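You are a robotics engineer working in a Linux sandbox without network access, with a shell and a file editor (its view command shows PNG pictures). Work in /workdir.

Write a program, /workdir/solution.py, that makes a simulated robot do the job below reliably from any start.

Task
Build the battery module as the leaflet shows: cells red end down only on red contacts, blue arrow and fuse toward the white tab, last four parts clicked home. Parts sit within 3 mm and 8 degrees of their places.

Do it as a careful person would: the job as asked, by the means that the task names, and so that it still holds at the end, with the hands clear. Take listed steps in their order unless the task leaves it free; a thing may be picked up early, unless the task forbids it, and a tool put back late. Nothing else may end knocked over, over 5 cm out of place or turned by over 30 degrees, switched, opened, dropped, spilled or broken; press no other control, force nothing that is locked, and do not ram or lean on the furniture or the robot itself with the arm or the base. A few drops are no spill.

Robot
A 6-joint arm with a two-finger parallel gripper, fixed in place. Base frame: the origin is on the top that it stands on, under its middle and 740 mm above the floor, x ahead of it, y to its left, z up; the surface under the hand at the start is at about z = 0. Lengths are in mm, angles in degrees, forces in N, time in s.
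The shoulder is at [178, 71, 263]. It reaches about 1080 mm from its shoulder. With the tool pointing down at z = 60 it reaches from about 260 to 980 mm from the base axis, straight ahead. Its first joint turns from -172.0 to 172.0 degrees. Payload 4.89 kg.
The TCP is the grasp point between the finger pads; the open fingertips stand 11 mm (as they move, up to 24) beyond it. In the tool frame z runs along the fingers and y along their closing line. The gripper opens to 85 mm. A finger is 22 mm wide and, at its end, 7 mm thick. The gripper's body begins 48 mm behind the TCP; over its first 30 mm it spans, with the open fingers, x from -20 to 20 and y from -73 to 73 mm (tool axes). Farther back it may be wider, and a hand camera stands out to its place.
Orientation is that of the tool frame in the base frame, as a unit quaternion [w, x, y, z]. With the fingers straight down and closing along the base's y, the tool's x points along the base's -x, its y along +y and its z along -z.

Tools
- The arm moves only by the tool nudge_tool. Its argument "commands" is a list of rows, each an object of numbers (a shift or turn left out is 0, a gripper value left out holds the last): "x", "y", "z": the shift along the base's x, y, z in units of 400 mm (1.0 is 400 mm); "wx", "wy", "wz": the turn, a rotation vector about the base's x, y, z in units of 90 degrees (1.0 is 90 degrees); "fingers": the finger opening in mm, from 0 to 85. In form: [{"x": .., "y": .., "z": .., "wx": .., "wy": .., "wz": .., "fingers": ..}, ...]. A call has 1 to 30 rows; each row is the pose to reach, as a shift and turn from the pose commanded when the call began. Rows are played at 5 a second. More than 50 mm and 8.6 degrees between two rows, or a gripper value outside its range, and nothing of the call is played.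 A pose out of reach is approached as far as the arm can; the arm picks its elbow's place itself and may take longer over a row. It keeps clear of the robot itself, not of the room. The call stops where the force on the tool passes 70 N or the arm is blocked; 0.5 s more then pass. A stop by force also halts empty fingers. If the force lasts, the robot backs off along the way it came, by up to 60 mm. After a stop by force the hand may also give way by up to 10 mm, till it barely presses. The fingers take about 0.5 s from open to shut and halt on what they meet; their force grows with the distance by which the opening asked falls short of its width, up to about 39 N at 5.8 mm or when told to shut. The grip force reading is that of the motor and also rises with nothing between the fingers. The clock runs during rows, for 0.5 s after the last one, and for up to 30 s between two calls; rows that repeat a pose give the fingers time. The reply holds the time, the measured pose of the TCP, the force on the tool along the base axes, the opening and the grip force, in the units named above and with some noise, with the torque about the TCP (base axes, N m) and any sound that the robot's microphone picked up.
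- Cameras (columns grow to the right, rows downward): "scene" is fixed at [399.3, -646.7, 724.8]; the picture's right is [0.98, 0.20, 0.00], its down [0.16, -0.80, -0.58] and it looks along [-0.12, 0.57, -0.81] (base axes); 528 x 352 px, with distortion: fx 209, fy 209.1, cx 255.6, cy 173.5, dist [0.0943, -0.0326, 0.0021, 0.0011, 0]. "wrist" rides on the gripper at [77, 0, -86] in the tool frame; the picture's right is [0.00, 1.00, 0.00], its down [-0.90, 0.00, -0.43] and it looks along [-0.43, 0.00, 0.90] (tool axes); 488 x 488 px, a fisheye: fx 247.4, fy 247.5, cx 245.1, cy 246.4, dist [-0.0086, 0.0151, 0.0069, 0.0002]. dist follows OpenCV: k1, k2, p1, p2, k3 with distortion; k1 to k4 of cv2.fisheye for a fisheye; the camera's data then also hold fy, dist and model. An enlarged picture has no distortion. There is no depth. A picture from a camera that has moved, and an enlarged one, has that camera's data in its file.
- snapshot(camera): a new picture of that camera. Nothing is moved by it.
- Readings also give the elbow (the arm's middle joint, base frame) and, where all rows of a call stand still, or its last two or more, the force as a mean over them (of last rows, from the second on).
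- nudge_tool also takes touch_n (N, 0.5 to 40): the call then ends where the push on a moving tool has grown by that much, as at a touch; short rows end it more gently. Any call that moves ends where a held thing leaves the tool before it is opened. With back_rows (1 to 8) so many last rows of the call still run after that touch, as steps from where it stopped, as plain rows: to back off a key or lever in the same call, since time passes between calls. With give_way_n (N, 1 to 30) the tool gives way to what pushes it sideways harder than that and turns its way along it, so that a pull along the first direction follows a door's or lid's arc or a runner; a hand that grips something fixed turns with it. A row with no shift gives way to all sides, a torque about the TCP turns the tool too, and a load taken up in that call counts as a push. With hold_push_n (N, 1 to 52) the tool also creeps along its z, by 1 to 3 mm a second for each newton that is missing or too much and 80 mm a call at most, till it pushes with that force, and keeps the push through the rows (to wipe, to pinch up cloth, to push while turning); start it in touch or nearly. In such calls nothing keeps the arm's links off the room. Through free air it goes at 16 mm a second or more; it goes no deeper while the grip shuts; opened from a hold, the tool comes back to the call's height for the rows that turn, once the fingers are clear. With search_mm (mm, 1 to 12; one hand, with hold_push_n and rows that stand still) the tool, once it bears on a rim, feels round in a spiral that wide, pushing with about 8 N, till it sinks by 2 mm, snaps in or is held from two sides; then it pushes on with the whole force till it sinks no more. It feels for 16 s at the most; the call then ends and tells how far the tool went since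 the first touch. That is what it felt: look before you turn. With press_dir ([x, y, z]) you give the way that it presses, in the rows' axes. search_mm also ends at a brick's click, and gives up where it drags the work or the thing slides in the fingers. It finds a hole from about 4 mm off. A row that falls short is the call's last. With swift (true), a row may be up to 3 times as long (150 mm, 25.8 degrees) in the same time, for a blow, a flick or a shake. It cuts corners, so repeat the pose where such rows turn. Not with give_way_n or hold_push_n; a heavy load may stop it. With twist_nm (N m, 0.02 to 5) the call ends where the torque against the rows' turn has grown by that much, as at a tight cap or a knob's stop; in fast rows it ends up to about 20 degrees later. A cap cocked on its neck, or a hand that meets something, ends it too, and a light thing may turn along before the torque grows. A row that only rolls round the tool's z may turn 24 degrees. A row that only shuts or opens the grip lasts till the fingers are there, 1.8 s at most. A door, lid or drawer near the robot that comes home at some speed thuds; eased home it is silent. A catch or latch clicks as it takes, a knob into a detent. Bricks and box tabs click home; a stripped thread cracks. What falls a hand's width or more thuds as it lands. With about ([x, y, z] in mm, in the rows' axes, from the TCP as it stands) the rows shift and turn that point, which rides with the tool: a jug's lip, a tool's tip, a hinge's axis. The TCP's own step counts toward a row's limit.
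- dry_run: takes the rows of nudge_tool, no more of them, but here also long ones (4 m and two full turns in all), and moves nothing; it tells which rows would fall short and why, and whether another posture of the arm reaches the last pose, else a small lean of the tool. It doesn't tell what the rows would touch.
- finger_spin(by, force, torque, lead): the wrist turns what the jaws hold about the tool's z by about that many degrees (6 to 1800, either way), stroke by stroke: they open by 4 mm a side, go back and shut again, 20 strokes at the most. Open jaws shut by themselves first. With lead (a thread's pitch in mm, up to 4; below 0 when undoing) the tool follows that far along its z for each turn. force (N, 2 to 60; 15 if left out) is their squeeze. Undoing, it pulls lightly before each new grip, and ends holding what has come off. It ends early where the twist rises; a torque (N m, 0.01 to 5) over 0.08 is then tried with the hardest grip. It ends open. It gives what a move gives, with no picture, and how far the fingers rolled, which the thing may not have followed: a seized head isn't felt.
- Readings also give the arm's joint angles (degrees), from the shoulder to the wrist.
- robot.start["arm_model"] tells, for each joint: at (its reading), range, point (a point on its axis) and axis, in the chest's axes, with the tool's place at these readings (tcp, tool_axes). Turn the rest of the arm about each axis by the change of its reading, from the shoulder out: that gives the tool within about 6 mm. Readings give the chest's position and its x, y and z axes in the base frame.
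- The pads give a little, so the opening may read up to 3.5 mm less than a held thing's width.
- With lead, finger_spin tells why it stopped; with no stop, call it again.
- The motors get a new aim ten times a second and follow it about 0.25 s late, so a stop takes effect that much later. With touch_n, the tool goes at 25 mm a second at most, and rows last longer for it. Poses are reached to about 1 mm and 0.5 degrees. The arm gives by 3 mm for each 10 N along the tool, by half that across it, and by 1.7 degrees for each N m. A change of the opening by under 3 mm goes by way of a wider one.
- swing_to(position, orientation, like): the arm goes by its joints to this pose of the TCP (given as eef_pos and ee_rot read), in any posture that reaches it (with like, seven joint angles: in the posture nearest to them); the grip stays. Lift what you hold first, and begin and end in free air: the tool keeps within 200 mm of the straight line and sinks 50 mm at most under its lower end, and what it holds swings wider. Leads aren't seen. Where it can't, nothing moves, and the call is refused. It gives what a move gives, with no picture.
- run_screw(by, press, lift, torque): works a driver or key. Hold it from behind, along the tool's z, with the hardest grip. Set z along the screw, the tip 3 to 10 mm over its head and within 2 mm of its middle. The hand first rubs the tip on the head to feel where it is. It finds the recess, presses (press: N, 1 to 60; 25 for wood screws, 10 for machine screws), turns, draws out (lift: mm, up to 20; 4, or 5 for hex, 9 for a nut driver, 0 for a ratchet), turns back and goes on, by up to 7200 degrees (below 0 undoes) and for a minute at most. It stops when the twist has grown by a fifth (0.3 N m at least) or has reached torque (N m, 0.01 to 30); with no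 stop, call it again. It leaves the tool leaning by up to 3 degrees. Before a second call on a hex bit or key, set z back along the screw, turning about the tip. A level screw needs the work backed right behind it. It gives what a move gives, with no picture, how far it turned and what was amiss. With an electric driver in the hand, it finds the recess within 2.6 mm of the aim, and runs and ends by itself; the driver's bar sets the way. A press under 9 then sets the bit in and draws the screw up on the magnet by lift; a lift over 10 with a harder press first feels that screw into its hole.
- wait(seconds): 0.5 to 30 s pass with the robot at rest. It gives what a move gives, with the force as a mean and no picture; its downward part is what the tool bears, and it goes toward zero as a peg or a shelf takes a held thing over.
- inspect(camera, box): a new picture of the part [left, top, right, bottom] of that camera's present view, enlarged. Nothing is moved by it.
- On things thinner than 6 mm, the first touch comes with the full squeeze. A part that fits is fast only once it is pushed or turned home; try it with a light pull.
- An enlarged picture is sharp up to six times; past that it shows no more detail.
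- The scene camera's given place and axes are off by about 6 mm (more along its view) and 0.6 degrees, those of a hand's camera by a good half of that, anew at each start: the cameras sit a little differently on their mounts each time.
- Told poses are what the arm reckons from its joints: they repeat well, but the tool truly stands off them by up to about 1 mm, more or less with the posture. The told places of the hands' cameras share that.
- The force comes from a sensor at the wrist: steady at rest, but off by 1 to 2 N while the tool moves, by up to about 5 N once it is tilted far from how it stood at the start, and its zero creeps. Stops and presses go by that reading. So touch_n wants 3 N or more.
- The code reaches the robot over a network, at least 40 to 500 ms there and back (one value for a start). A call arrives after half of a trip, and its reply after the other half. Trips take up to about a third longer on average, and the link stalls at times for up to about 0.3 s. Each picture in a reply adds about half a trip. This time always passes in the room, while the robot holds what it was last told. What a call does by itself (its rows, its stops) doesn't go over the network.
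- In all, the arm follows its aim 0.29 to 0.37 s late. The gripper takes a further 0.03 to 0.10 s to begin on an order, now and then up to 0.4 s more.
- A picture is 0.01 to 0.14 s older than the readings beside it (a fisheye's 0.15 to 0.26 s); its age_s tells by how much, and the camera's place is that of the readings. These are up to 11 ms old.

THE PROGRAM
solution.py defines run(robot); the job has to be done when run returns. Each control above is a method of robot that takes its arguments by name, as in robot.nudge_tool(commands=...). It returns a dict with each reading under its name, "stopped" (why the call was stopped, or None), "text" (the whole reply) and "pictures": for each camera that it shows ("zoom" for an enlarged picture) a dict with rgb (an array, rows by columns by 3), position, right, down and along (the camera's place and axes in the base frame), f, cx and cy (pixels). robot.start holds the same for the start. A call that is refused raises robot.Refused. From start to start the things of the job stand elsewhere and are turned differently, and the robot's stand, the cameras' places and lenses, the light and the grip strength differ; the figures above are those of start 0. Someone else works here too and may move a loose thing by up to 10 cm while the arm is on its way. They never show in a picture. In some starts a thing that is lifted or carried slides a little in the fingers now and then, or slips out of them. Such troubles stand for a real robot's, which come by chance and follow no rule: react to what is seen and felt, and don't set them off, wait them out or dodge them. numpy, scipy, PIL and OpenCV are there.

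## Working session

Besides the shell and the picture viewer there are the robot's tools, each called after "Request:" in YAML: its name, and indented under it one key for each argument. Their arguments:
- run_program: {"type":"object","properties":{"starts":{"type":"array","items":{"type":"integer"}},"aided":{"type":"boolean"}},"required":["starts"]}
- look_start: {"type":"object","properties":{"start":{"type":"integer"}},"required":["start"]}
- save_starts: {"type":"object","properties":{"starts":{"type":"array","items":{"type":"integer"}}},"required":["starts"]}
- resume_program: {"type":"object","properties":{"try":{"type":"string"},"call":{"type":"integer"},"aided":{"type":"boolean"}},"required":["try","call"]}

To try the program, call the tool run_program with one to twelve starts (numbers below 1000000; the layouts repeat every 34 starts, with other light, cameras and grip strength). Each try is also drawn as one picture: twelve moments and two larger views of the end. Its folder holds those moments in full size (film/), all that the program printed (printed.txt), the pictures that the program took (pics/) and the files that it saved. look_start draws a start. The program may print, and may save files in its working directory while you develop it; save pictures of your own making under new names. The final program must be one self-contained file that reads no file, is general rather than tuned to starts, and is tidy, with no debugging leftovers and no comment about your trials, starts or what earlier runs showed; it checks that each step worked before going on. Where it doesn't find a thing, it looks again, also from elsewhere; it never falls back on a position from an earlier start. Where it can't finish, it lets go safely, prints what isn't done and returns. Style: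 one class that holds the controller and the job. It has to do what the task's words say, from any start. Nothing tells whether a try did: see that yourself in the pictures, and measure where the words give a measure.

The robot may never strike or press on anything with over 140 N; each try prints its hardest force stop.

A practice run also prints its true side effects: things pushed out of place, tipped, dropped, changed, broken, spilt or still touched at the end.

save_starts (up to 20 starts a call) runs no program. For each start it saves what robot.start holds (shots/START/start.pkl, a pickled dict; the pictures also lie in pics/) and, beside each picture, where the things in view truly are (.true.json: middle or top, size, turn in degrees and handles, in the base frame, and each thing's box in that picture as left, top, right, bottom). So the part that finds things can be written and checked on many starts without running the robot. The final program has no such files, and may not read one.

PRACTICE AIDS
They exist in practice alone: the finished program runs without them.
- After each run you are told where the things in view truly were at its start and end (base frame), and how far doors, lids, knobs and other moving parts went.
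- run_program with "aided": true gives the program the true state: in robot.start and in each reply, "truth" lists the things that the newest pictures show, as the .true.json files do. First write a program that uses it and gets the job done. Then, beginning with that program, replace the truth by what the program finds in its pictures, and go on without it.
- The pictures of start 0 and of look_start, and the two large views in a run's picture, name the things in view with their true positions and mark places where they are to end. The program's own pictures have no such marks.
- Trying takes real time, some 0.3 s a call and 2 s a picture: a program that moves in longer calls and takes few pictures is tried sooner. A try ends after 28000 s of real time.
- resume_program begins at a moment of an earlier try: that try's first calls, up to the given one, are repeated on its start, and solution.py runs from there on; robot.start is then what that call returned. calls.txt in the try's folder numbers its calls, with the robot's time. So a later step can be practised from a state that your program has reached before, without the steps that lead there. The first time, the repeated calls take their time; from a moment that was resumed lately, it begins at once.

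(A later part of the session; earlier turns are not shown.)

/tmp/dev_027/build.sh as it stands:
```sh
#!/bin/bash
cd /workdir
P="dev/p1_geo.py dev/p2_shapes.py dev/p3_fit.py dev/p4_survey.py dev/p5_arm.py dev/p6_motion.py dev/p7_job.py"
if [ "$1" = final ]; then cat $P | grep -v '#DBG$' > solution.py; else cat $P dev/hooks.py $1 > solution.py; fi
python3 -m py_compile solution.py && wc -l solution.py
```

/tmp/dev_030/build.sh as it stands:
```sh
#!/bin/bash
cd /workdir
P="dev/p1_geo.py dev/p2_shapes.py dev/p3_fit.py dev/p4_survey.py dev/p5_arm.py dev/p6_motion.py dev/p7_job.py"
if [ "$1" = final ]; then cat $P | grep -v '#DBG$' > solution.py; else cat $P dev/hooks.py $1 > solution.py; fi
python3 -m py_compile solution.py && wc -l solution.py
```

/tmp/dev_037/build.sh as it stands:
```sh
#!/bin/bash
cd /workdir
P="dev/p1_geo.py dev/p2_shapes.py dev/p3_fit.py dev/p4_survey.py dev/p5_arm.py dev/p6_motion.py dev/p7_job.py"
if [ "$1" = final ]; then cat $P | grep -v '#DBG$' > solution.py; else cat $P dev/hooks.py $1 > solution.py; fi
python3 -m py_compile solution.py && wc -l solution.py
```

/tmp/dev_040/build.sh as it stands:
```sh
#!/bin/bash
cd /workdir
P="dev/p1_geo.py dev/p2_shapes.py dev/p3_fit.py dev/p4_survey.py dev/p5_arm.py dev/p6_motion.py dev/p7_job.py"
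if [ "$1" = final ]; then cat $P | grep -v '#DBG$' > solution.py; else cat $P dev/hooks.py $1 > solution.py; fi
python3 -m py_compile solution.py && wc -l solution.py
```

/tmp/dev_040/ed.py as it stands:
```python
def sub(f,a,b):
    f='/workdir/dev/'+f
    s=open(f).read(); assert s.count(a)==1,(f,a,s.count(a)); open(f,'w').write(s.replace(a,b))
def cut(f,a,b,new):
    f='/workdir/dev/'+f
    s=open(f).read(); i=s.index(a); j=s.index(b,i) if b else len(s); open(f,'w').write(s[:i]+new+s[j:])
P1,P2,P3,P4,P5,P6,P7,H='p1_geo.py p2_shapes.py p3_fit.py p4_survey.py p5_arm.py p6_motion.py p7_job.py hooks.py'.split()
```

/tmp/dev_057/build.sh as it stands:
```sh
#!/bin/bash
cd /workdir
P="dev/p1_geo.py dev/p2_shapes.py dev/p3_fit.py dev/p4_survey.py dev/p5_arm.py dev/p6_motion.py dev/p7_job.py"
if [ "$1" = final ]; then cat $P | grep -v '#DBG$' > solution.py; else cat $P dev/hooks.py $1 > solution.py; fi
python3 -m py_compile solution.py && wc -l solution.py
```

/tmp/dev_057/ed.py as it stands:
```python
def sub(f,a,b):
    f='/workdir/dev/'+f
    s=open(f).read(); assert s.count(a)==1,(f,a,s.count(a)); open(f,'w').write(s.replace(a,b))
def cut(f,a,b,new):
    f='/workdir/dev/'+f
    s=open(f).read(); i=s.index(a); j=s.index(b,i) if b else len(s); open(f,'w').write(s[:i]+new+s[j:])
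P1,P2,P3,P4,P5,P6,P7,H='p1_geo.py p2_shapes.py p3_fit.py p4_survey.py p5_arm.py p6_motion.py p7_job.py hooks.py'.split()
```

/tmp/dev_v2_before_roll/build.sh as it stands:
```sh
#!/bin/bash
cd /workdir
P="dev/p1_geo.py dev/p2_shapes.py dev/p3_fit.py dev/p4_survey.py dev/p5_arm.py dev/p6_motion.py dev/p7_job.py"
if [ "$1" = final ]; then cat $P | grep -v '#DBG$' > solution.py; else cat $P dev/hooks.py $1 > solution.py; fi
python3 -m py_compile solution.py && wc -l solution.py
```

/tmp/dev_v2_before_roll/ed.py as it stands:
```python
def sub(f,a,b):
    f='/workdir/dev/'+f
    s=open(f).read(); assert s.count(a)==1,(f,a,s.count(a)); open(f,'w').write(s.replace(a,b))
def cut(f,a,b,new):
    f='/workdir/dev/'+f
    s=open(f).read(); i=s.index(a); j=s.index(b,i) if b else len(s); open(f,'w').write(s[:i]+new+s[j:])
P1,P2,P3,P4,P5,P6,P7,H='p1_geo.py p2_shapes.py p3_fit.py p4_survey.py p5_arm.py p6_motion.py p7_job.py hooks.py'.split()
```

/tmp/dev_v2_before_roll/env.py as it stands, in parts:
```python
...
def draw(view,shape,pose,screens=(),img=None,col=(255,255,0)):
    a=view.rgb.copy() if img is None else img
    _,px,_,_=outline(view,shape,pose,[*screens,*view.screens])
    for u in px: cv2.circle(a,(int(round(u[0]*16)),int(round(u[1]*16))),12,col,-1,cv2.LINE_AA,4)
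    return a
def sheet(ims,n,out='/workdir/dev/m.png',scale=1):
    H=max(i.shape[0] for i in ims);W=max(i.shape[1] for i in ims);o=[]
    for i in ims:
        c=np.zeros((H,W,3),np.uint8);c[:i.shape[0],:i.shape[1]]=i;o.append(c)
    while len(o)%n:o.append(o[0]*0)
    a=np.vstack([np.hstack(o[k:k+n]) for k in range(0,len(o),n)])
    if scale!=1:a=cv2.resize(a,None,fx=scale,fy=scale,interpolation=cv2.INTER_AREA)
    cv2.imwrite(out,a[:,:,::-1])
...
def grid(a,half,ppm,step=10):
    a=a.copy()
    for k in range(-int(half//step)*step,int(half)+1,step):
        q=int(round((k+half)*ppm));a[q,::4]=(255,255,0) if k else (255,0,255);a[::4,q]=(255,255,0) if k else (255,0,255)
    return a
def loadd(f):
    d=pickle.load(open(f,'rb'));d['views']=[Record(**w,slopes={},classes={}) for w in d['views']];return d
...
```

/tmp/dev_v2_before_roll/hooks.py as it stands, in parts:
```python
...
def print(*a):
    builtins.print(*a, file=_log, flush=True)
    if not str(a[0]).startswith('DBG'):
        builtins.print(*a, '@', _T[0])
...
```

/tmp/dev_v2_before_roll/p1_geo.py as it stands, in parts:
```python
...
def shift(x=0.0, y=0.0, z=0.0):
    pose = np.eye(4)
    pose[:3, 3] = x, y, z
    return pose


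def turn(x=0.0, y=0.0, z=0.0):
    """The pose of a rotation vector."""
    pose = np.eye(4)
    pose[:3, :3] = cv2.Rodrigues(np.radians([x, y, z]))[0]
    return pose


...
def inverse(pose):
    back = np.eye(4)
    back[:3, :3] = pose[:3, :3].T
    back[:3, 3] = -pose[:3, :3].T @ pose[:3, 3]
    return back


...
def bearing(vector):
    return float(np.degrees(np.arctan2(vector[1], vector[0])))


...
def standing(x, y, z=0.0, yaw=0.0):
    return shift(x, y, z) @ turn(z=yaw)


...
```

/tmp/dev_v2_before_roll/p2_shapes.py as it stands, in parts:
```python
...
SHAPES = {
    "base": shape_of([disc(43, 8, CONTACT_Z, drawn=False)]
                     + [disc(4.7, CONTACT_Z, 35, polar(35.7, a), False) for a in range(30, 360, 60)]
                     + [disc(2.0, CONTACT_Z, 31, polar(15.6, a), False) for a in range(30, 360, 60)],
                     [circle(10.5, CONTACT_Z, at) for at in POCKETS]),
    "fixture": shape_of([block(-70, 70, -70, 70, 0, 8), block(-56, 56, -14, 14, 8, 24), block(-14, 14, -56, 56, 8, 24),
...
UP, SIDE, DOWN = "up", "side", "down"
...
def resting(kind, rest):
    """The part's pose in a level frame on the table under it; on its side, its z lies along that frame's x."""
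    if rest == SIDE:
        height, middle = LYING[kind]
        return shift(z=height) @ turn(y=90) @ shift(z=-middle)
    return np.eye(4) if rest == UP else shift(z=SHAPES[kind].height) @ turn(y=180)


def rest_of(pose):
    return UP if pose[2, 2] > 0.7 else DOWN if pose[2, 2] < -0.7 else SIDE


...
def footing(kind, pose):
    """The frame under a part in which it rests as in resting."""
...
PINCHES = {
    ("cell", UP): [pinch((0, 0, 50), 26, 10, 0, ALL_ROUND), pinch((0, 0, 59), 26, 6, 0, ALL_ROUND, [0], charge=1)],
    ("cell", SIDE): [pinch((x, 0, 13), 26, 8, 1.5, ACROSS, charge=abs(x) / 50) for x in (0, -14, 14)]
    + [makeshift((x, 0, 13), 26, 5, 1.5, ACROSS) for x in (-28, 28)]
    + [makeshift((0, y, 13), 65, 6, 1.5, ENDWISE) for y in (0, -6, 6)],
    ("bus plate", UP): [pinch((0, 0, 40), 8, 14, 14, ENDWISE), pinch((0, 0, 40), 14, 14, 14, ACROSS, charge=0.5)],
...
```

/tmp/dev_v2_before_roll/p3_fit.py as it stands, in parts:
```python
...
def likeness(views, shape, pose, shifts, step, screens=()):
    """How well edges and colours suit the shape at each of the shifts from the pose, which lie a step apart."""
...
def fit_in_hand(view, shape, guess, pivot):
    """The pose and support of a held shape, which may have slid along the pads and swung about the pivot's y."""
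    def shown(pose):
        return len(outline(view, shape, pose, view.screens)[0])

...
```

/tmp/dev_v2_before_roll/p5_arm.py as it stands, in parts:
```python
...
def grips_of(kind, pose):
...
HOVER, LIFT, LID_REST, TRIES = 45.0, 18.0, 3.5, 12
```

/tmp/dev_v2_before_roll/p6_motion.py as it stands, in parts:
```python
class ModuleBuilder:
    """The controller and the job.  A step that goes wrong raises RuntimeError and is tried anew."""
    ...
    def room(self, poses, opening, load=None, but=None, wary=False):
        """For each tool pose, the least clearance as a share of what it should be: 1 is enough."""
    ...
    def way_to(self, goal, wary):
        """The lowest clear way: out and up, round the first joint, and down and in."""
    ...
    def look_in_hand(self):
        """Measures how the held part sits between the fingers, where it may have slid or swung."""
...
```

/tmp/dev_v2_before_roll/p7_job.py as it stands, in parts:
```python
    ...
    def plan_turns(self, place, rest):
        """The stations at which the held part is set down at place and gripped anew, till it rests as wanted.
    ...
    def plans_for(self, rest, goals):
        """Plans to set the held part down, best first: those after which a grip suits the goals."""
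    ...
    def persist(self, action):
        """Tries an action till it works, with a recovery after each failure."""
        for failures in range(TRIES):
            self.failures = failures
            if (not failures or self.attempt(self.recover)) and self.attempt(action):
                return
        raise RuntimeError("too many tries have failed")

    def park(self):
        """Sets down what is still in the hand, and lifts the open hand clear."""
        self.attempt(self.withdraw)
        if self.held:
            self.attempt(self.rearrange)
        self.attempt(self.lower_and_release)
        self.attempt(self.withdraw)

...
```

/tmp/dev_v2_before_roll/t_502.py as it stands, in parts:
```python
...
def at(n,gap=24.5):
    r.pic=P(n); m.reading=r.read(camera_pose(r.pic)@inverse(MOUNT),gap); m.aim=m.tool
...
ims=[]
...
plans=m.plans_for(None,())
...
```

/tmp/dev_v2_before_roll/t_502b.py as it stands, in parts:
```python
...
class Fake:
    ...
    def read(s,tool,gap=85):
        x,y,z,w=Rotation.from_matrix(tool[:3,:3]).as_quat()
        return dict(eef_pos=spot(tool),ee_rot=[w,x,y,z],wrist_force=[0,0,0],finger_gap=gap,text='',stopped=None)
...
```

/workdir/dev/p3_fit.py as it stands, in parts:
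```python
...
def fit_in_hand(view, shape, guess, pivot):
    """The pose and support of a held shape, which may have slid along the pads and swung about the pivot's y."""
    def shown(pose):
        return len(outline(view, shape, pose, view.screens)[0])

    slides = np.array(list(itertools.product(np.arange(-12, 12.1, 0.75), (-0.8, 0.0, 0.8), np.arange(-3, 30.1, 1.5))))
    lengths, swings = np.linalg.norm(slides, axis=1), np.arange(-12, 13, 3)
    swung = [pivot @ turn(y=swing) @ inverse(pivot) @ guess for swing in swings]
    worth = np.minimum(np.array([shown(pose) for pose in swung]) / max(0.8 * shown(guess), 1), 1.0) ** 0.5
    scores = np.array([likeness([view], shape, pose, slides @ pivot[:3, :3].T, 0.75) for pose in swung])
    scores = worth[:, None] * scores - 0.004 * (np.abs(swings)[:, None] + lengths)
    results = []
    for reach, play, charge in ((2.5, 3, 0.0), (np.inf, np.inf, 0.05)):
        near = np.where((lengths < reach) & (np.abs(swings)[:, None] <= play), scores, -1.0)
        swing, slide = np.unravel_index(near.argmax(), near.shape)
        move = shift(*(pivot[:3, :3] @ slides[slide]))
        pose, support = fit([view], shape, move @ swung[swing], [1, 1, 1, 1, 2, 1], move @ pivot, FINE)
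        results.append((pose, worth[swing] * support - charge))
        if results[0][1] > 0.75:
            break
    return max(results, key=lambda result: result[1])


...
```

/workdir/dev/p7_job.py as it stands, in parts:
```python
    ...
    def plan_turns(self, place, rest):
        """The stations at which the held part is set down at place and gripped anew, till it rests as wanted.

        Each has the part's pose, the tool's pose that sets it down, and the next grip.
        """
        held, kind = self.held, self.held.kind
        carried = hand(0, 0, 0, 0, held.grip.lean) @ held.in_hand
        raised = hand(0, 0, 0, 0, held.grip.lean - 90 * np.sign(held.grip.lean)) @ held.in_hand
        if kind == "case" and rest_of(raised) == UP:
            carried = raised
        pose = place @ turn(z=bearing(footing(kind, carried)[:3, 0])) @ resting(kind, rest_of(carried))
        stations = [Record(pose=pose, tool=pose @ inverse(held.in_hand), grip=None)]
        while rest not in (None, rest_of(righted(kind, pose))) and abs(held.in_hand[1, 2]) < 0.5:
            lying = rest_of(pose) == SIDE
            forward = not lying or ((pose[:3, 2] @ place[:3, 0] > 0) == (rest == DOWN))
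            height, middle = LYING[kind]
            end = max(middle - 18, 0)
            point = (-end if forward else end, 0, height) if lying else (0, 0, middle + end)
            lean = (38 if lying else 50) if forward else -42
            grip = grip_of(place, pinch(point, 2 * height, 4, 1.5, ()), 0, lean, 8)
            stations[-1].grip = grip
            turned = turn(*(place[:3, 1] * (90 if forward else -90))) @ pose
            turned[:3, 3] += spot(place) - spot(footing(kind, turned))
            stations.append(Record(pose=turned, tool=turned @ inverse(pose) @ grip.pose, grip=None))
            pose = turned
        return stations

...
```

View /workdir/dev/m.png

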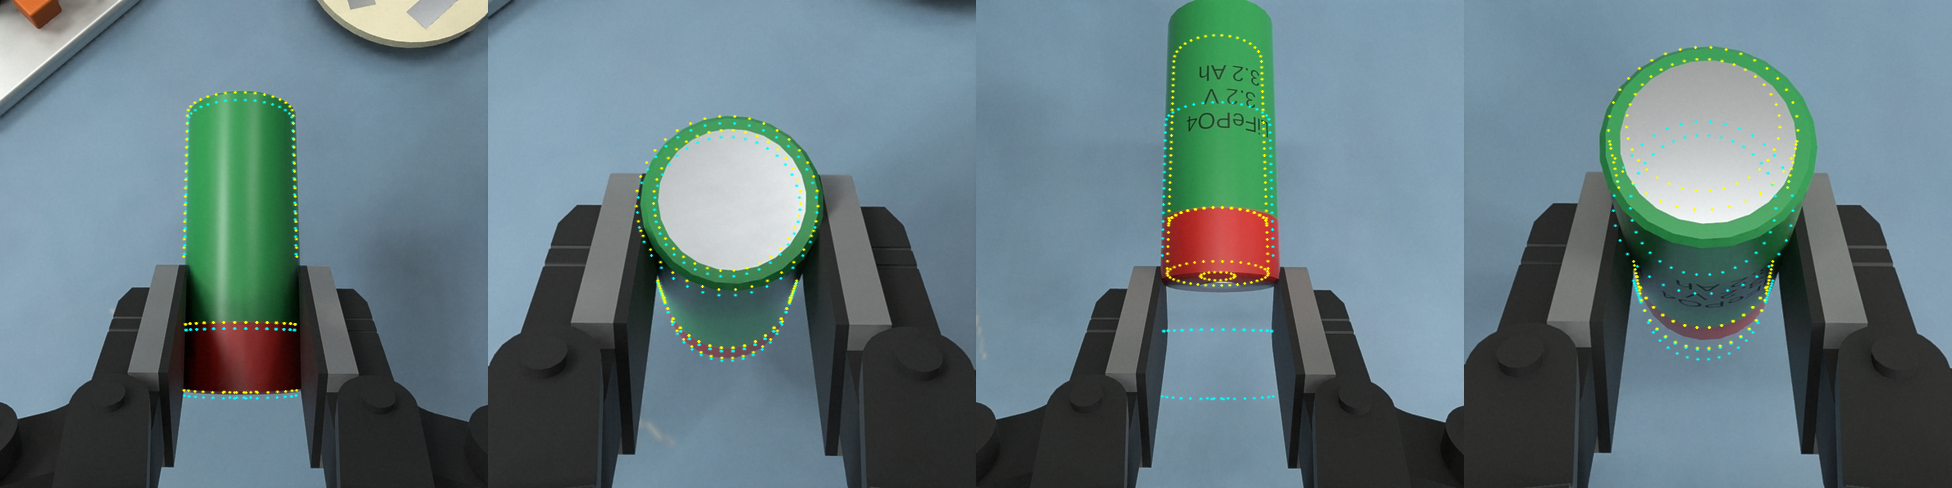

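```bash
cd /workdir && grep -n "def look_in_hand\|def plan_turns" dev/p*.py; grep -n "DBG" dev/p*.py; wc -l dev/p*.py
```

```text
dev/p6_motion.py:458:    def look_in_hand(self):
dev/p7_job.py:103:    def plan_turns(self, place, rest):
dev/p4_survey.py:208:            things[-1].score = _  #DBG
dev/p4_survey.py:226:            print('DBG stray', kind, point, best)  #DBG
dev/p6_motion.py:53:                print('DBG', line, self.snaps, control)  #DBG
dev/p6_motion.py:109:            print('DBG creep', round(self.tool[2, 3] - floor, 1), self.force - unloaded)  #DBG
dev/p6_motion.py:192:                print('DBG dry run falls short', rise, bulge, spot(goal))  #DBG
dev/p6_motion.py:202:                if number or not wary: print('DBG travel option', number, wary)  #DBG
dev/p6_motion.py:205:        print('DBG no way', spot(self.aim), [spot(g) for g in goals[:3]], self.free_room([self.aim, *goals[:6]]))  #DBG
dev/p6_motion.py:308:        print('DBG cal', round(support, 2), spot(self.base), bearing(self.base[:3, 0]), spot(self.mount_error), rotation_vector(self.mount_error))  #DBG
dev/p6_motion.py:335:        print('DBG stock', [(t.kind, *carry(t.pose, [0, 0, SHAPES[t.kind].height / 2])[:2].round().astype(int).tolist(), round(t.score, 2)) for t in found if t.score < 0.85 or len(self.built) == 99], 'missing', dict(wanted - Counter(thing.kind for thing in found)))  #DBG
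dev/p6_motion.py:401:        self.debug('locate', thing.kind, views, pose, support, screens, [round(f[1], 2) for f in fits])  #DBG
dev/p6_motion.py:420:            self.debug('free', thing.kind, views, free, merit, self.screens_near(thing))  #DBG
dev/p6_motion.py:441:                self.debug('label', 'case', [view], case.pose, 0, (), prints)  #DBG
dev/p6_motion.py:465:        self.debug('in hand', held.kind, [view], pose, support, (), spot(inverse(self.tool) @ pose) - spot(held.in_hand), rotation_vector(inverse(self.tool) @ pose @ inverse(held.in_hand)))  #DBG
dev/p7_job.py:18:                grip.room = room  #DBG
dev/p7_job.py:46:            print('DBG missed gap', self.gap, self.force)  #DBG
dev/p7_job.py:59:        print('DBG grip', thing.kind, 'lean', grip.lean, 'room', round(grip.room, 2), 'suits', grip.suits, 'open', grip.opening)  #DBG
dev/p7_job.py:234:        print('DBG felt', spot(self.tool) - spot(tool), self.force, bool(self.reading["stopped"]))  #DBG
dev/p7_job.py:276:        print('DBG centre', astray, self.force)  #DBG
dev/p7_job.py:279:            print('DBG centred', spot(self.tool @ self.held.in_hand)[:2] - carry(self.base, step.at)[:2], self.force, self.reading["stopped"])  #DBG
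dev/p7_job.py:302:                self.debug('built', step.kind, views, pose, support, screens, off, rotation_vector(pose @ inverse(goal)))  #DBG
dev/p7_job.py:331:            print('DBG under', under.kind, round(support, 2), spot(pose) - spot(under.pose), spot(pose) - spot(self.base), round(bearing(pose[:3, 0]) - bearing(self.base[:3, 0]), 1))  #DBG
    90 dev/p1_geo.py
   157 dev/p2_shapes.py
   309 dev/p3_fit.py
   227 dev/p4_survey.py
   191 dev/p5_arm.py
   469 dev/p6_motion.py
   444 dev/p7_job.py
  1887 total
```

```bash
cd /workdir && python3 - <<'E'
exec(open('/workdir/dev/ed.py').read())
sub(P7,'''        pose = place @ turn(z=bearing(footing(kind, carried)[:3, 0])) @ resting(kind, rest_of(carried))
''','''        under = footing(kind, carried)
        pose = place @ turn(z=bearing(under[:3, 0])) @ inverse(under) @ carried
''')
cut(P3,'''    slides = np.array(list(itertools.product(np.arange(-12, 12.1, 0.75)''','''        move = shift(*(pivot[:3, :3] @ slides[slide]))''','''    grid = np.array(list(itertools.product(np.arange(-24, 24.1, 0.75), (-0.8, 0.0, 0.8), np.arange(-3, 30.1, 1.5))))
    results = []
    for reach, play, charge in ((2.5, 3, 0.0), (36, 12, 0.05)):
        slides, swings = grid[np.linalg.norm(grid, axis=1) < reach], np.arange(-play, play + 1, 3)
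        swung = [pivot @ turn(y=swing) @ inverse(pivot) @ guess for swing in swings]
        worth = np.minimum(np.array([shown(pose) for pose in swung]) / max(0.8 * shown(guess), 1), 1.0) ** 0.5
        scores = np.array([likeness([view], shape, pose, slides @ pivot[:3, :3].T, 0.75) for pose in swung])
        scores = worth[:, None] * scores - 0.004 * (np.abs(swings)[:, None] + np.linalg.norm(slides, axis=1))
        swing, slide = np.unravel_index(scores.argmax(), scores.shape)
''')
E
dev/build.sh final && python3 dev/t_502b.py | cut -c1-150
```

```text
1866 solution.py
133_zoom 0.933463216620632 slide [ 1.89 -0.   -0.45] [-0.   -0.08  0.  ]
142_zoom 0.9180084363933747 slide [ 1.54  0.   -0.73] [ 0.   -0.06  0.  ]
220_zoom 0.8069460199698306 slide [21.8  -0.   12.02] [-0.   -0.67  0.  ]
228_zoom 0.38855113203686836 slide [1.45 0.   1.43] [-0.    3.71  0.  ]
[('case', [831.0, -451.0, 0.0], 'up'), ('cell', [822.0, -271.0, 0.0], 'up'), ('cell', [918.0, -268.0, 0.0], 'up'), ('board', [255.0, -580.0, 0.0], 'up
41
[ 538.02 -107.02   13.  ] side [ 541.48 -110.48   29.89] 41.71110581670598 [3. 3.] True
[ 508.02 -107.02   13.  ] side [ 511.48 -110.48   29.89] 41.71110581670598 [3. 3.] True
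[ 568.02 -107.02   13.  ] side [ 571.48 -110.48   29.89] 41.71110581670598 [3. 3.] True
[568.02 -77.02  13.  ] side [571.48 -80.48  29.89] 41.71110581670598 [3. 3.] True
[508.02 -77.02  13.  ] side [511.48 -80.48  29.89] 41.71110581670598 [3. 3.] True
[538.02 -77.02  13.  ] side [541.48 -80.48  29.89] 41.71110581670598 [3. 3.] True
first grip yaw 0 plans 43 [38] 0.5
first grip yaw 45 plans 45 [38] 0.5
first grip yaw 90 plans 47 [38] 0.5
first grip yaw 135 plans 43 [38] 0.5
first grip yaw 180 plans 46 [38] 0.5
first grip yaw 225 plans 45 [38] 0.5
first grip yaw 270 plans 43 [38] 0.5
first grip yaw 315 plans 41 [38] 0.5
```

View /workdir/dev/m.png

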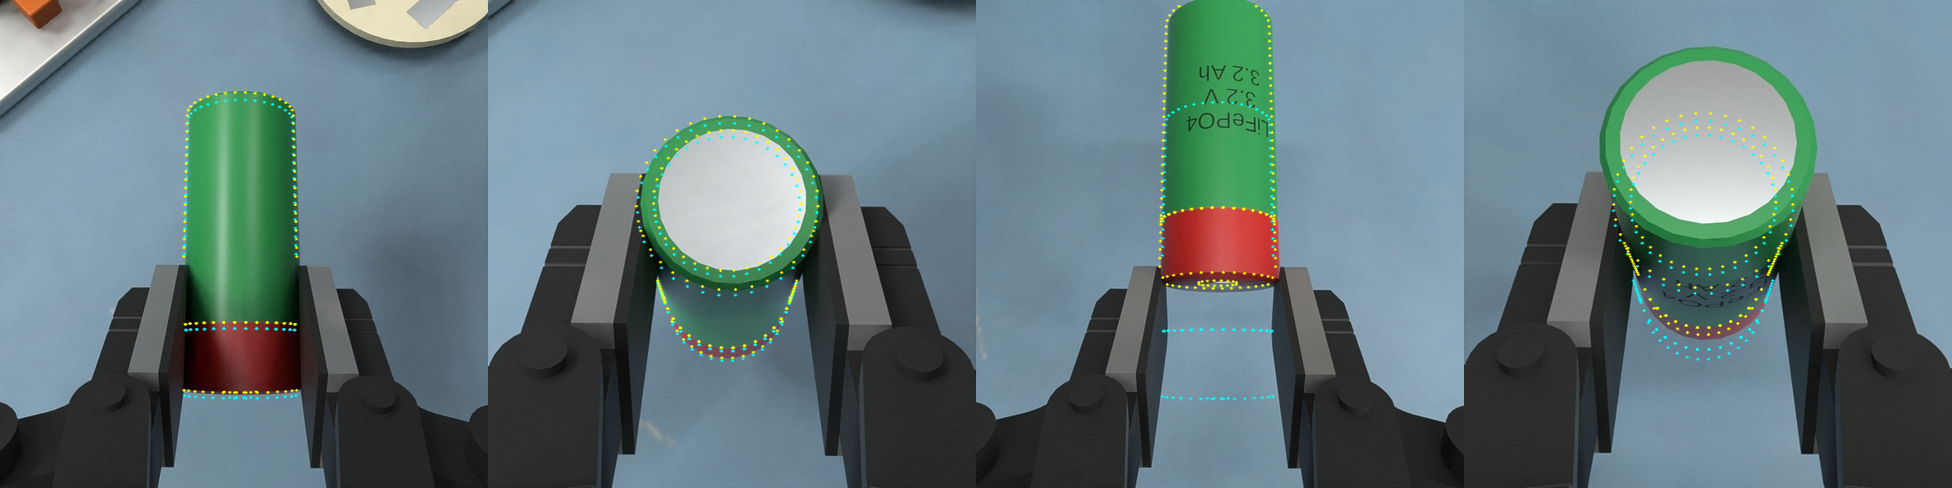

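```bash
cd /workdir && python3 - <<'E'
s=open('dev/t_hand2.py').read()
s=s.replace("    v=d['views'][0];","    for w in d['views']:\n        if isinstance(w.fisheye,bool): w.fisheye=None\n    v=d['views'][0];")
open('dev/t_hand2.py','w').write(s)
E
OMP_NUM_THREADS=1 timeout 570 python3 dev/t_hand2.py
```

```text
2004 333
028_start178/d072.pkl case [-0.3  0.   0.2] -0 0.40 | [-0.3  0.   0.2] -0 0.40 | [-0.3  0.   0.2] -0 0.40
028_start178/d073.pkl case [-0.7  0.   0.5] -0 0.47 | [-0.7  0.   0.5] -0 0.47 | [-0.7  0.   0.5] -0 0.47
028_start183/d067.pkl case [1.2 0.1 0.5] -0 0.37 | [1.2 0.1 0.5] -0 0.37 | [1.2 0.1 0.5] -0 0.37
028_start189/d071.pkl case [0.5 0.2 0.3] -0 0.38 | [0.5 0.2 0.3] -0 0.38 | [0.5 0.2 0.3] -0 0.38
028_start189/d072.pkl case [-0.2 -0.2  4.8] 0 0.40 | [-0.2 -0.2  4.8] 0 0.40 | [-0.2 -0.2  4.8] 0 0.40
031_start201/d069.pkl case [0.4 0.2 1.1] 0 0.46 | [0.4 0.2 1.1] 0 0.46 | [0.4 0.2 1.1] 0 0.46
031_start202/d057.pkl board [ 1.5 -1.2  2. ] -4 0.33 | [ 1.5 -1.2  2. ] -4 0.33 | [ 1.5 -1.2  2. ] -4 0.33
031_start207/d016.pkl cell [-12.1   1.   10.8] -1 0.61 | [-18.2   0.8  16.7] -1 0.85 | [-18.2   0.8  16.7] -1 0.85
031_start207/d080.pkl case [ 0.7 -0.8 -0. ] 0 0.39 | [ 0.7 -0.8 -0. ] 0 0.39 | [ 0.7 -0.8 -0. ] 0 0.39
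032_start215/d067.pkl case [ 0.6  1.  -0.2] 0 0.41 | [ 0.6  1.  -0.2] 0 0.41 | [ 0.6  1.  -0.2] 0 0.41
032_start216/d069.pkl case [-1.3  0.1  1.4] -0 0.41 | [-1.3  0.1  1.4] -0 0.41 | [-1.3  0.1  1.4] -0 0.41
032_start223/d072.pkl case [-0.3 -0.1  1.2] -0 0.45 | [-0.3 -0.1  1.2] -0 0.45 | [-0.3 -0.1  1.2] -0 0.45
033_start228/d072.pkl case [ 0.   1.2 -0.7] 0 0.48 | [ 0.   1.2 -0.7] 0 0.48 | [ 0.   1.2 -0.7] 0 0.48
033_start232/d015.pkl cell [-2.  -0.3 22.6] -13 0.29 | [-2.  -0.3 22.6] -13 0.29 | [-2.  -0.3 22.6] -13 0.29
033_start232/d077.pkl case [-0.6  0.5  1.5] 0 0.46 | [-0.6  0.5  1.5] 0 0.46 | [-0.6  0.5  1.5] 0 0.46
034_start240/d065.pkl case [ 0.6 -0.4 -0.5] 0 0.49 | [ 0.6 -0.4 -0.5] 0 0.49 | [ 0.6 -0.4 -0.5] 0 0.49
034_start267/d078.pkl case [0.7 1.1 0.5] -0 0.50 | [0.7 1.1 0.5] -0 0.50 | [0.7 1.1 0.5] -0 0.50
034_start267/d079.pkl case [-0.2  0.4 -0. ] 0 0.45 | [-0.2  0.4 -0. ] 0 0.45 | [-0.2  0.4 -0. ] 0 0.45
037_start251/d066.pkl case [-0.2 -1.7  0.9] -0 0.33 | [-0.2 -1.7  0.9] -0 0.33 | [-0.2 -1.7  0.9] -0 0.33
037_start252/d071.pkl case [0.2 0.7 2.1] -0 0.44 | [0.2 0.7 2.1] -0 0.44 | [0.2 0.7 2.1] -0 0.44
037_start254/d079.pkl case [ 1.5 -1.   1.5] -0 0.48 | [ 1.5 -1.   1.5] -0 0.48 | [ 1.5 -1.   1.5] -0 0.48
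037_start256/d079.pkl case [ 0.6  0.5 -0. ] -0 0.47 | [ 0.6  0.5 -0. ] -0 0.47 | [ 0.6  0.5 -0. ] -0 0.47
055_start301/d081.pkl case [ 0.8  0.5 -0.1] -0 0.44 | [ 0.8  0.5 -0.1] -0 0.44 | [ 0.8  0.5 -0.1] -0 0.44
case 90 [0.33 0.4  0.57] [0.53 0.98 1.27]
lid 15 [0.56 0.57 0.7 ] [0.36 0.57 0.82]
cap 4 [0.73 0.73 0.76] [0.3  0.13 0.12]
bus plate 30 [0.71 0.72 0.76] [0.52 0.26 0.36]
board 78 [0.33 0.66 0.72] [0.61 0.89 1.2 ]
sleeve 95 [0.51 0.53 0.63] [0.31 0.45 0.58]
fuse 16 [0.63 0.64 0.72] [0.52 0.58 0.8 ]
cell 5 [0.29 0.36 0.66] [0.52 0.84 1.08]
```

```bash
cd /workdir && python3 - <<'E'
exec(open('/workdir/dev/ed.py').read())
sub(P3,'np.arange(-3, 30.1, 1.5))))','np.arange(-15, 30.1, 1.5))))')
E
dev/build.sh final; python3 - <<'E'
s=open('/workdir/dev/t_502.py').read()
open('/workdir/dev/t_502c.py','w').write(s+'''
for f in ('033_start232/d015.pkl','031_start202/d057.pkl','031_start207/d016.pkl','037_start251/d066.pkl'):
    d=loadd('/workdir/runs/'+f)
    for w in d['views']:
        if isinstance(w.fisheye,bool): w.fisheye=None
    v=d['views'][0];h=d['held'];sh=SHAPES[d['kind']]
    p,s=fit_in_hand(v,sh,d['tool']@h.in_hand,d['tool']@h.grip.pivot)
    ims.append(draw(v,sh,p,img=draw(v,sh,d['tool']@h.in_hand,col=(0,255,255))))
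sheet(ims,4)
# every grip of every part, and every grip that a turn-over passes through, must have a plan to set the part down
rng=np.random.default_rng(1); bad=Counter(); n=Counter()
for (kind,rest) in PINCHES:
    pose=standing(600,0,0,rng.uniform(0,360))@resting(kind,rest)
    grips=[g for g in grips_of(kind,pose)]
    rooms=[m.room([g.pose],g.opening)[0] for g in grips]
    grips=[g for g,r in zip(grips,rooms) if r>0]
    for i in rng.permutation(len(grips))[:7]:
        g=grips[i]; ih=inverse(g.pose)@pose
        helds=[Record(kind=kind,solids=SHAPES[kind].solids,grip=g,in_hand=ih,as_taken=ih,doubt=0)]
        if kind in ('cell','sleeve','cap'):
            for want in ((UP,DOWN) if kind=='cell' else (UP,)):
                m.held=helds[0]
                for st in m.plan_turns(standing(600,0),want)[:-1]:
                    ih=inverse(st.grip.pose)@st.pose
                    helds.append(Record(kind=kind,solids=SHAPES[kind].solids,grip=st.grip,in_hand=ih,as_taken=ih,doubt=0))
        for k,h in enumerate(helds):
            m.held=h; plans=m.plans_for(None,()); n[kind,rest]+=1
            if not plans or all(m.way_to(shift(z=HOVER)@p[0].tool,False) is None for p in plans[:6]):
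                bad[kind,rest]+=1; print('no plan',kind,rest,k,'lean',h.grip.lean,h.grip.at.point,h.grip.at.width,len(plans))
print(n,bad)
''')
E
time python3 dev/t_502c.py | cut -c1-700
```

```text
1866 solution.py
133_zoom 0.933463216620632 slide [ 1.89 -0.   -0.45] [-0.   -0.08  0.  ]
142_zoom 0.9180084363933747 slide [ 1.54  0.   -0.73] [ 0.   -0.06  0.  ]
220_zoom 0.8069460199698306 slide [21.8  -0.   12.02] [-0.   -0.67  0.  ]
228_zoom 0.8804809130404199 slide [ 17.77   0.   -13.29] [-0.   -0.03  0.  ]
[('case', [831.0, -451.0, 0.0], 'up'), ('cell', [822.0, -271.0, 0.0], 'up'), ('cell', [918.0, -268.0, 0.0], 'up'), ('board', [255.0, -580.0, 0.0], 'up'), ('fuse', [249.0, -236.0, 4.0], 'side'), ('cap', [234.0, -157.0, 0.0], 'up'), ('bus plate', [399.0, -172.0, 0.0], 'up'), ('rack', [765.0, -295.0, 0.0], 'up'), ('fuse block', [249.0, -292.0, 0.0], 'up'), ('rest', [354.0, -355.0, 0.0], 'up'), ('sleeve', [168.0, -376.0, 0.0], 'up'), ('fixture', [501.0, -310.0, 0.0], 'up'), ('leaflet', [570.0, -532.0, 0.0], 'up')]
41
[ 538.02 -107.02   13.  ] side [ 557.78 -126.78   29.15] 37.970839609274776 [3. 3.] True
[ 508.02 -107.02   13.  ] side [ 527.78 -126.78   29.15] 37.970839609274776 [3. 3.] True
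[ 568.02 -107.02   13.  ] side [ 587.78 -126.78   29.15] 37.970839609274776 [3. 3.] True
[568.02 -77.02  13.  ] side [587.78 -96.78  29.15] 37.970839609274776 [3. 3.] True
[508.02 -77.02  13.  ] side [527.78 -96.78  29.15] 37.970839609274776 [3. 3.] True
[ 528.5 -130.    13. ] side [ 556.44 -130.     29.15] 37.970839609274776 [3. 3.] TrueTraceback (most recent call last):
  File "/workdir/dev/t_502c.py", line 51, in <module>
    d=loadd('/workdir/runs/'+f)
  File "<string>", line 27, in loadd
NameError: name 'pickle' is not defined. Did you forget to import 'pickle'?

real	0m11.064s
user	0m10.883s
sys	0m0.718s
```

View /workdir/dev/m.png

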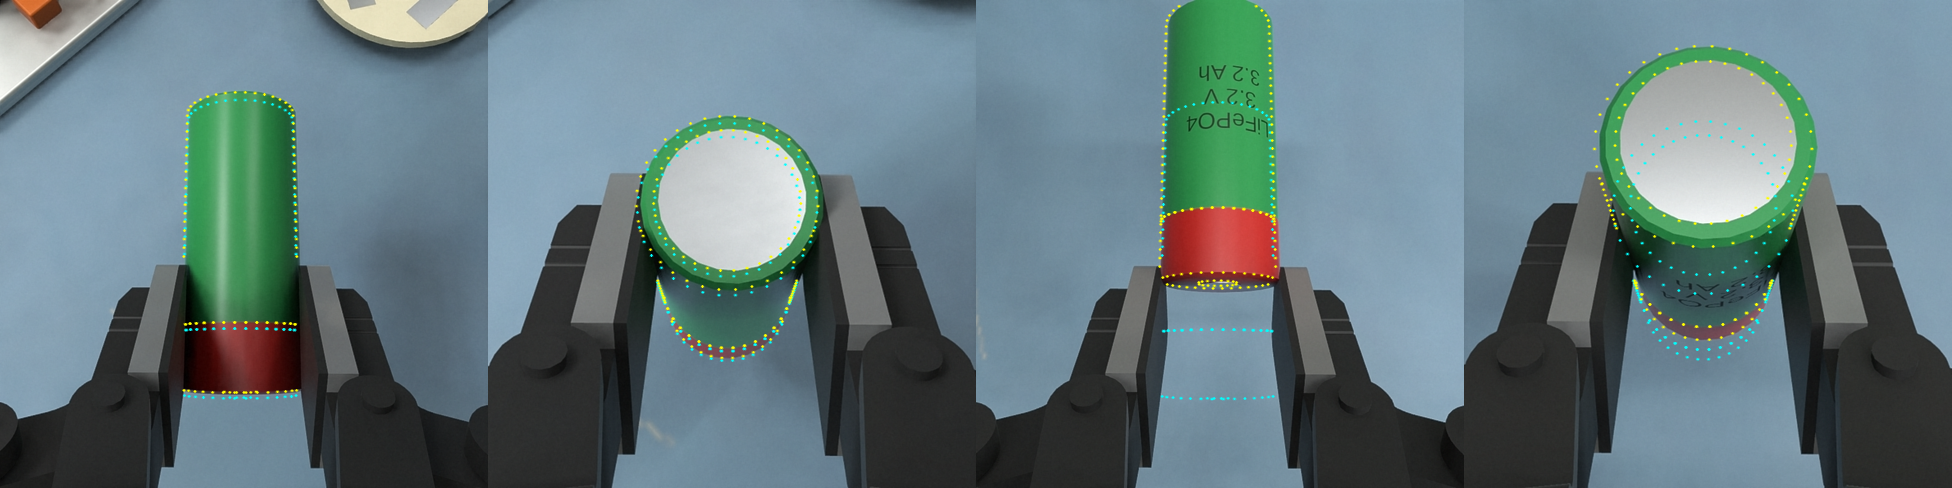

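```bash
cd /workdir && sed -i '1s/.*/import json,sys,time,copy,pickle/' dev/t_502c.py && time python3 dev/t_502c.py | tail -n +13 | cut -c1-700
```

```text
no plan cap down 1 lean 50 [0. 0. 9.] 25.0 0
no plan cap down 1 lean 50 [0. 0. 9.] 25.0 0
no plan cap down 1 lean 50 [0. 0. 9.] 25.0 0
no plan cap down 1 lean 50 [0. 0. 9.] 25.0 0
no plan cap down 1 lean 50 [0. 0. 9.] 25.0 0
no plan cap down 1 lean 50 [0. 0. 9.] 25.0 0
no plan cap down 1 lean 50 [0. 0. 9.] 25.0 0
Counter({('cell', 'up'): 21, ('cell', 'down'): 21, ('cap', 'down'): 21, ('cell', 'side'): 13, ('sleeve', 'side'): 13, ('cap', 'side'): 12, ('bus plate', 'up'): 7, ('sleeve', 'up'): 7, ('board', 'up'): 7, ('cap', 'up'): 7, ('fuse', 'side'): 7, ('case', 'up'): 7, ('case', 'side'): 7, ('lid', 'up'): 7}) Counter({('cap', 'down'): 7})
real	1m2.976s
user	1m2.263s
sys	0m1.457s
```

View /workdir/dev/m.png

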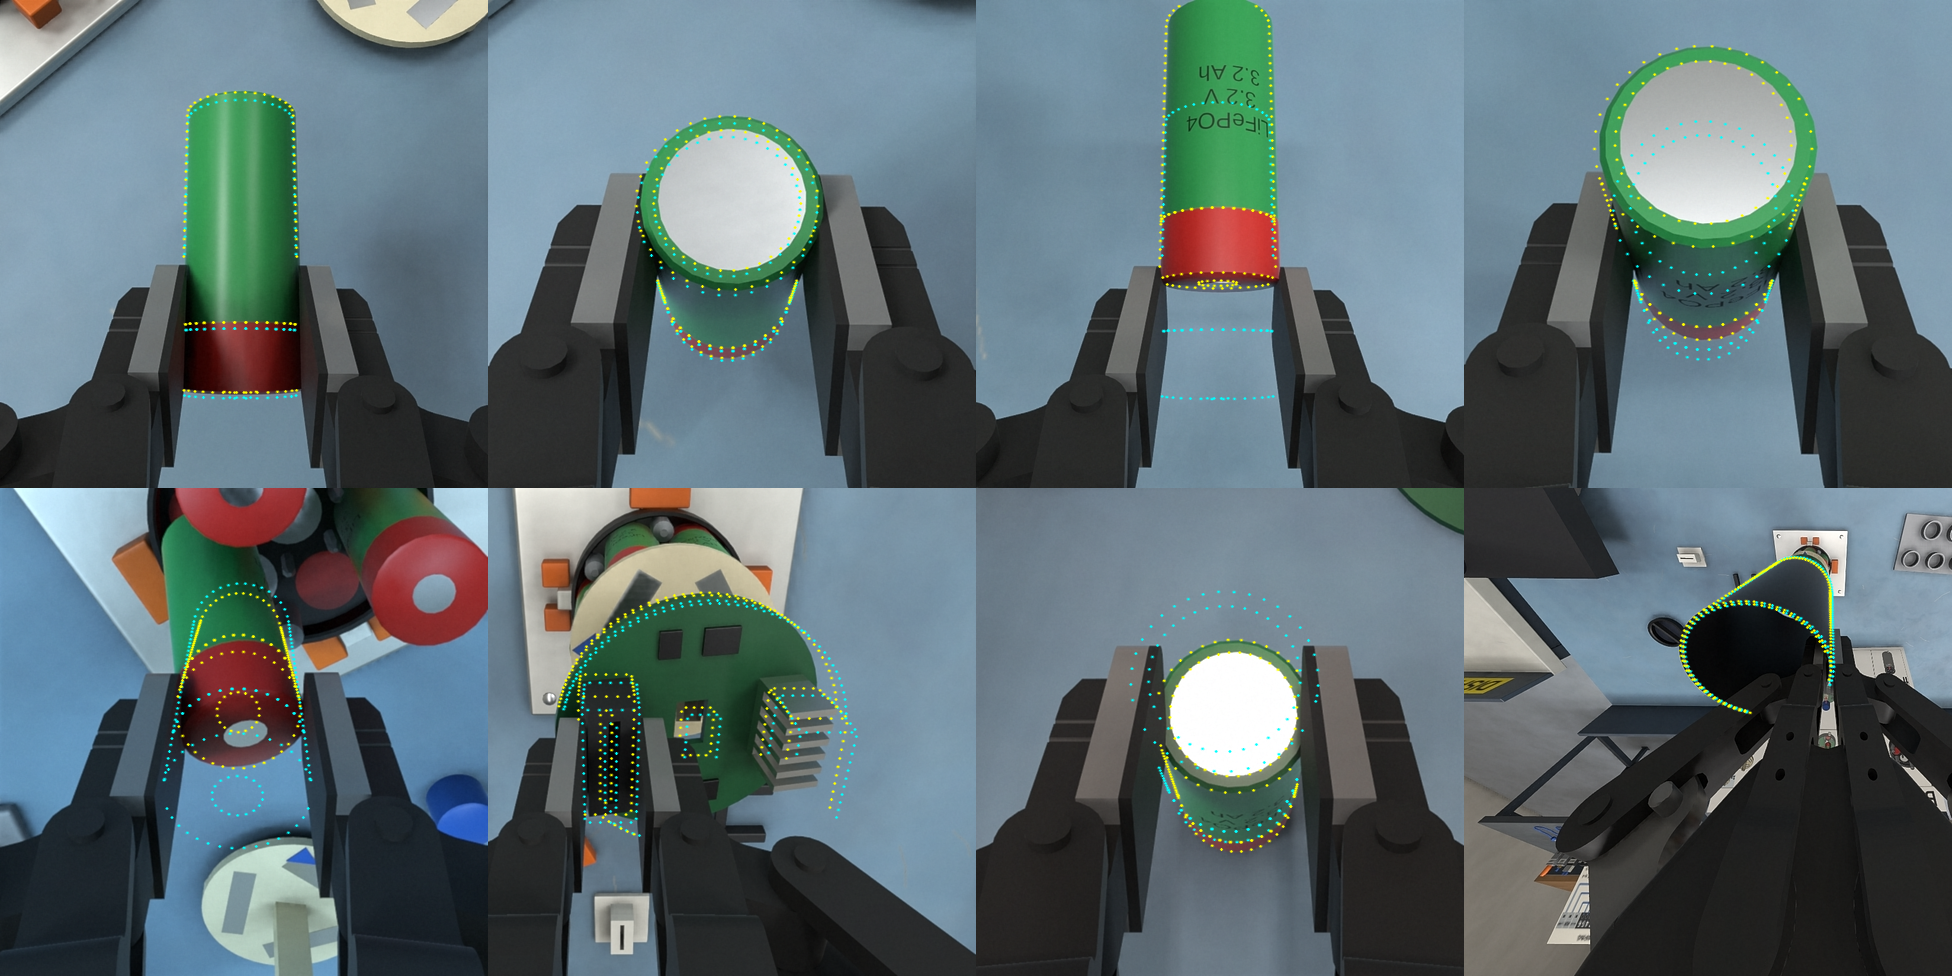

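```bash
cd /workdir && ls -d runs/0*/ | wc -l; cat runs/0*/printed.txt | grep -i "trouble\|given" | sed 's/ @.*//; s/(.*//' | sort | uniq -c | sort -rn | head -50; grep -l "cap has left" runs/*/printed.txt; grep -l "\(lid\|board\|plate\) has left" runs/*/printed.txt; grep -n "def fit_freely" -A22 solution.py
```

```text
207
     93 Trouble: there is no clear way.
     89 Trouble: the cell has left the fingers.
     78 Trouble: a part has not clicked home.
     26 Trouble: no cell is to be seen.
     23 Trouble: the fuse did not come down on the table.
     22 Trouble: the fuse lies so that it cannot be gripped.
     19 Trouble: the cell does not sit in its place.
     11 Trouble: the fingers missed the fuse.
     11 Trouble: no case is to be seen.
     10 Trouble: the cell is not where it was seen.
     10 Trouble: the case is not where it was seen.
      8 Trouble: the lid has left the fingers.
      7 Trouble: the bus plate is not where it was seen.
      7 Given up, as too many tries have failed.  Not done: fuse, case, lid.
      6 Trouble: the cell did not come down on the table.
      6 Trouble: a part has popped out.
      5 Trouble: the lid is not where it was seen.
      5 Trouble: the fuse has left the fingers.
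      5 Trouble: the case has left the fingers.
      5 Trouble: the board is not where it was seen.
      5 Given up, as too many tries have failed.  Not done: the last click.
      4 Trouble: the fuse does not sit in its place.
      4 Trouble: the fingers missed the sleeve.
      4 Trouble: the case is not to be made out in the hand.
      4 Given up, as too many tries have failed.  Not done: cell, bus plate, sleeve, board, cap, fuse, case, lid.
      4 Given up, as too many tries have failed.  Not done: case, lid.
      3 Trouble: the sleeve has left the fingers.
      3 Trouble: the cell could not be gripped as it is needed.
      3 Trouble: the cap has left the fingers.
      2 Trouble: the sleeve is not where it was seen.
      2 Trouble: the fingers missed the board.
      2 Trouble: the fingers met something on the way to the lid.
      2 Trouble: the fingers met something on the way to the fuse.
      2 Trouble: the case does not sit in its place.
      2 Trouble: the cap is not where it was seen.
      2 Trouble: the cap does not sit in its place.
      2 Given up, as too many tries have failed.  Not done: lid.
      1 Trouble: the sleeve does not sit in its place.
      1 Trouble: the fuse could not be gripped as it is needed.
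      1 Trouble: the fingers missed the lid.
      1 Trouble: the fingers missed the cap.
      1 Trouble: the fingers missed the bus plate.
      1 Trouble: the fingers met something on the way to the sleeve.
      1 Trouble: the cell is not to be made out in the hand.
      1 Trouble: the cell has been moved.
      1 Trouble: the case has been moved.
      1 Trouble: the board has left the fingers.
      1 Trouble: the arm did not get there 
      1 Trouble: no fuse is to be seen.
runs/017_start108/printed.txt
runs/037_start246/printed.txt
runs/040_start431/printed.txt
runs/017_start124/printed.txt
runs/032_start213/printed.txt
runs/037_start246/printed.txt
runs/037_start254/printed.txt
runs/037_start256/printed.txt
runs/038_start408/printed.txt
runs/040_start424/printed.txt
runs/040_start431/printed.txt
517:def fit_freely(views, shape, middle, screens):
518-    """The pose and support of a shape whose middle is within some 25 mm of this point, however it is turned."""
519-    fits, centring = [], shift(z=-shape.height / 2)
520-    for slope in np.arange(0, 181, 22.5):
521-        yaws = np.linspace(0, 360, max(1, round(20 * np.sin(np.radians(slope)))), endpoint=False)
522-        guesses = [standing(*middle, yaw) @ turn(y=slope) @ centring for yaw in yaws]
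523-        start = scan(views, shape, guesses, 24, 4, screens, range(-20, 21, 5))
524-        fits.append(fit(views, shape, start, [6, 6, 6, 12, 12, 12], start @ inverse(centring),
525-                        (6, 5, 4, 3, 2, 1.2, 0.8, 0.8), screens))
526-    return max(fits, key=lambda result: result[1] + 0.3 * painted(views[0], shape, result[0], screens))
527-
528-
529-def calibrate(views, base):
530-    """The error of the hand camera's mount and the base's pose, from several close views of its contacts."""
531-    shape, spread = SHAPES["base"], np.array([4, 4, 4, 0.6, 0.6, 0.6, 9, 9, 5])
532-    centres, seen = np.array([[*at, CONTACT_Z] for at in POCKETS]), []
533-    for view in views:
534-        guesses = [base @ standing(0, 0, z, yaw) for z in (-6, 0, 6) for yaw in (-6, 0, 6)]
535-        start = scan([view], shape, guesses, 21, 3)
536-        pose, support = fit([view], shape, start, [5, 5, 6, 1, 1, 5], reaches=(4, 3, 2, 1, 1))
537-        if support > 0.5:
538-            seen.append((view, project(view, carry(pose, centres))))
539-
```

```bash
cd /workdir && cat > dev/x_midflip.py <<'E'


_sd, _FAULTS = ModuleBuilder.set_down, {}
def _sdf(self, pose):
    n = len(self.built)
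    if self.held.kind == 'cell' and n not in _FAULTS and self.held.grip.lean in (50, 38, -42):
        if rest_of(pose) == (SIDE if n == 4 else DOWN):
            _FAULTS[n] = 1
            self.look_in_hand()
            raise RuntimeError(f'injected at cell {n}, {rest_of(pose)}')
    return _sd(self, pose)
ModuleBuilder.set_down = _sdf
def _run(self):
    try:
        self.persist(self.set_up)
        while len(self.built) < 7:
            self.persist(self.build)
        print('cells built')
    except RuntimeError as trouble:
        print('Given up', trouble)
    self.park()
ModuleBuilder.run = _run
E
dev/build.sh dev/x_midflip.py
```

```text
1986 solution.py
```

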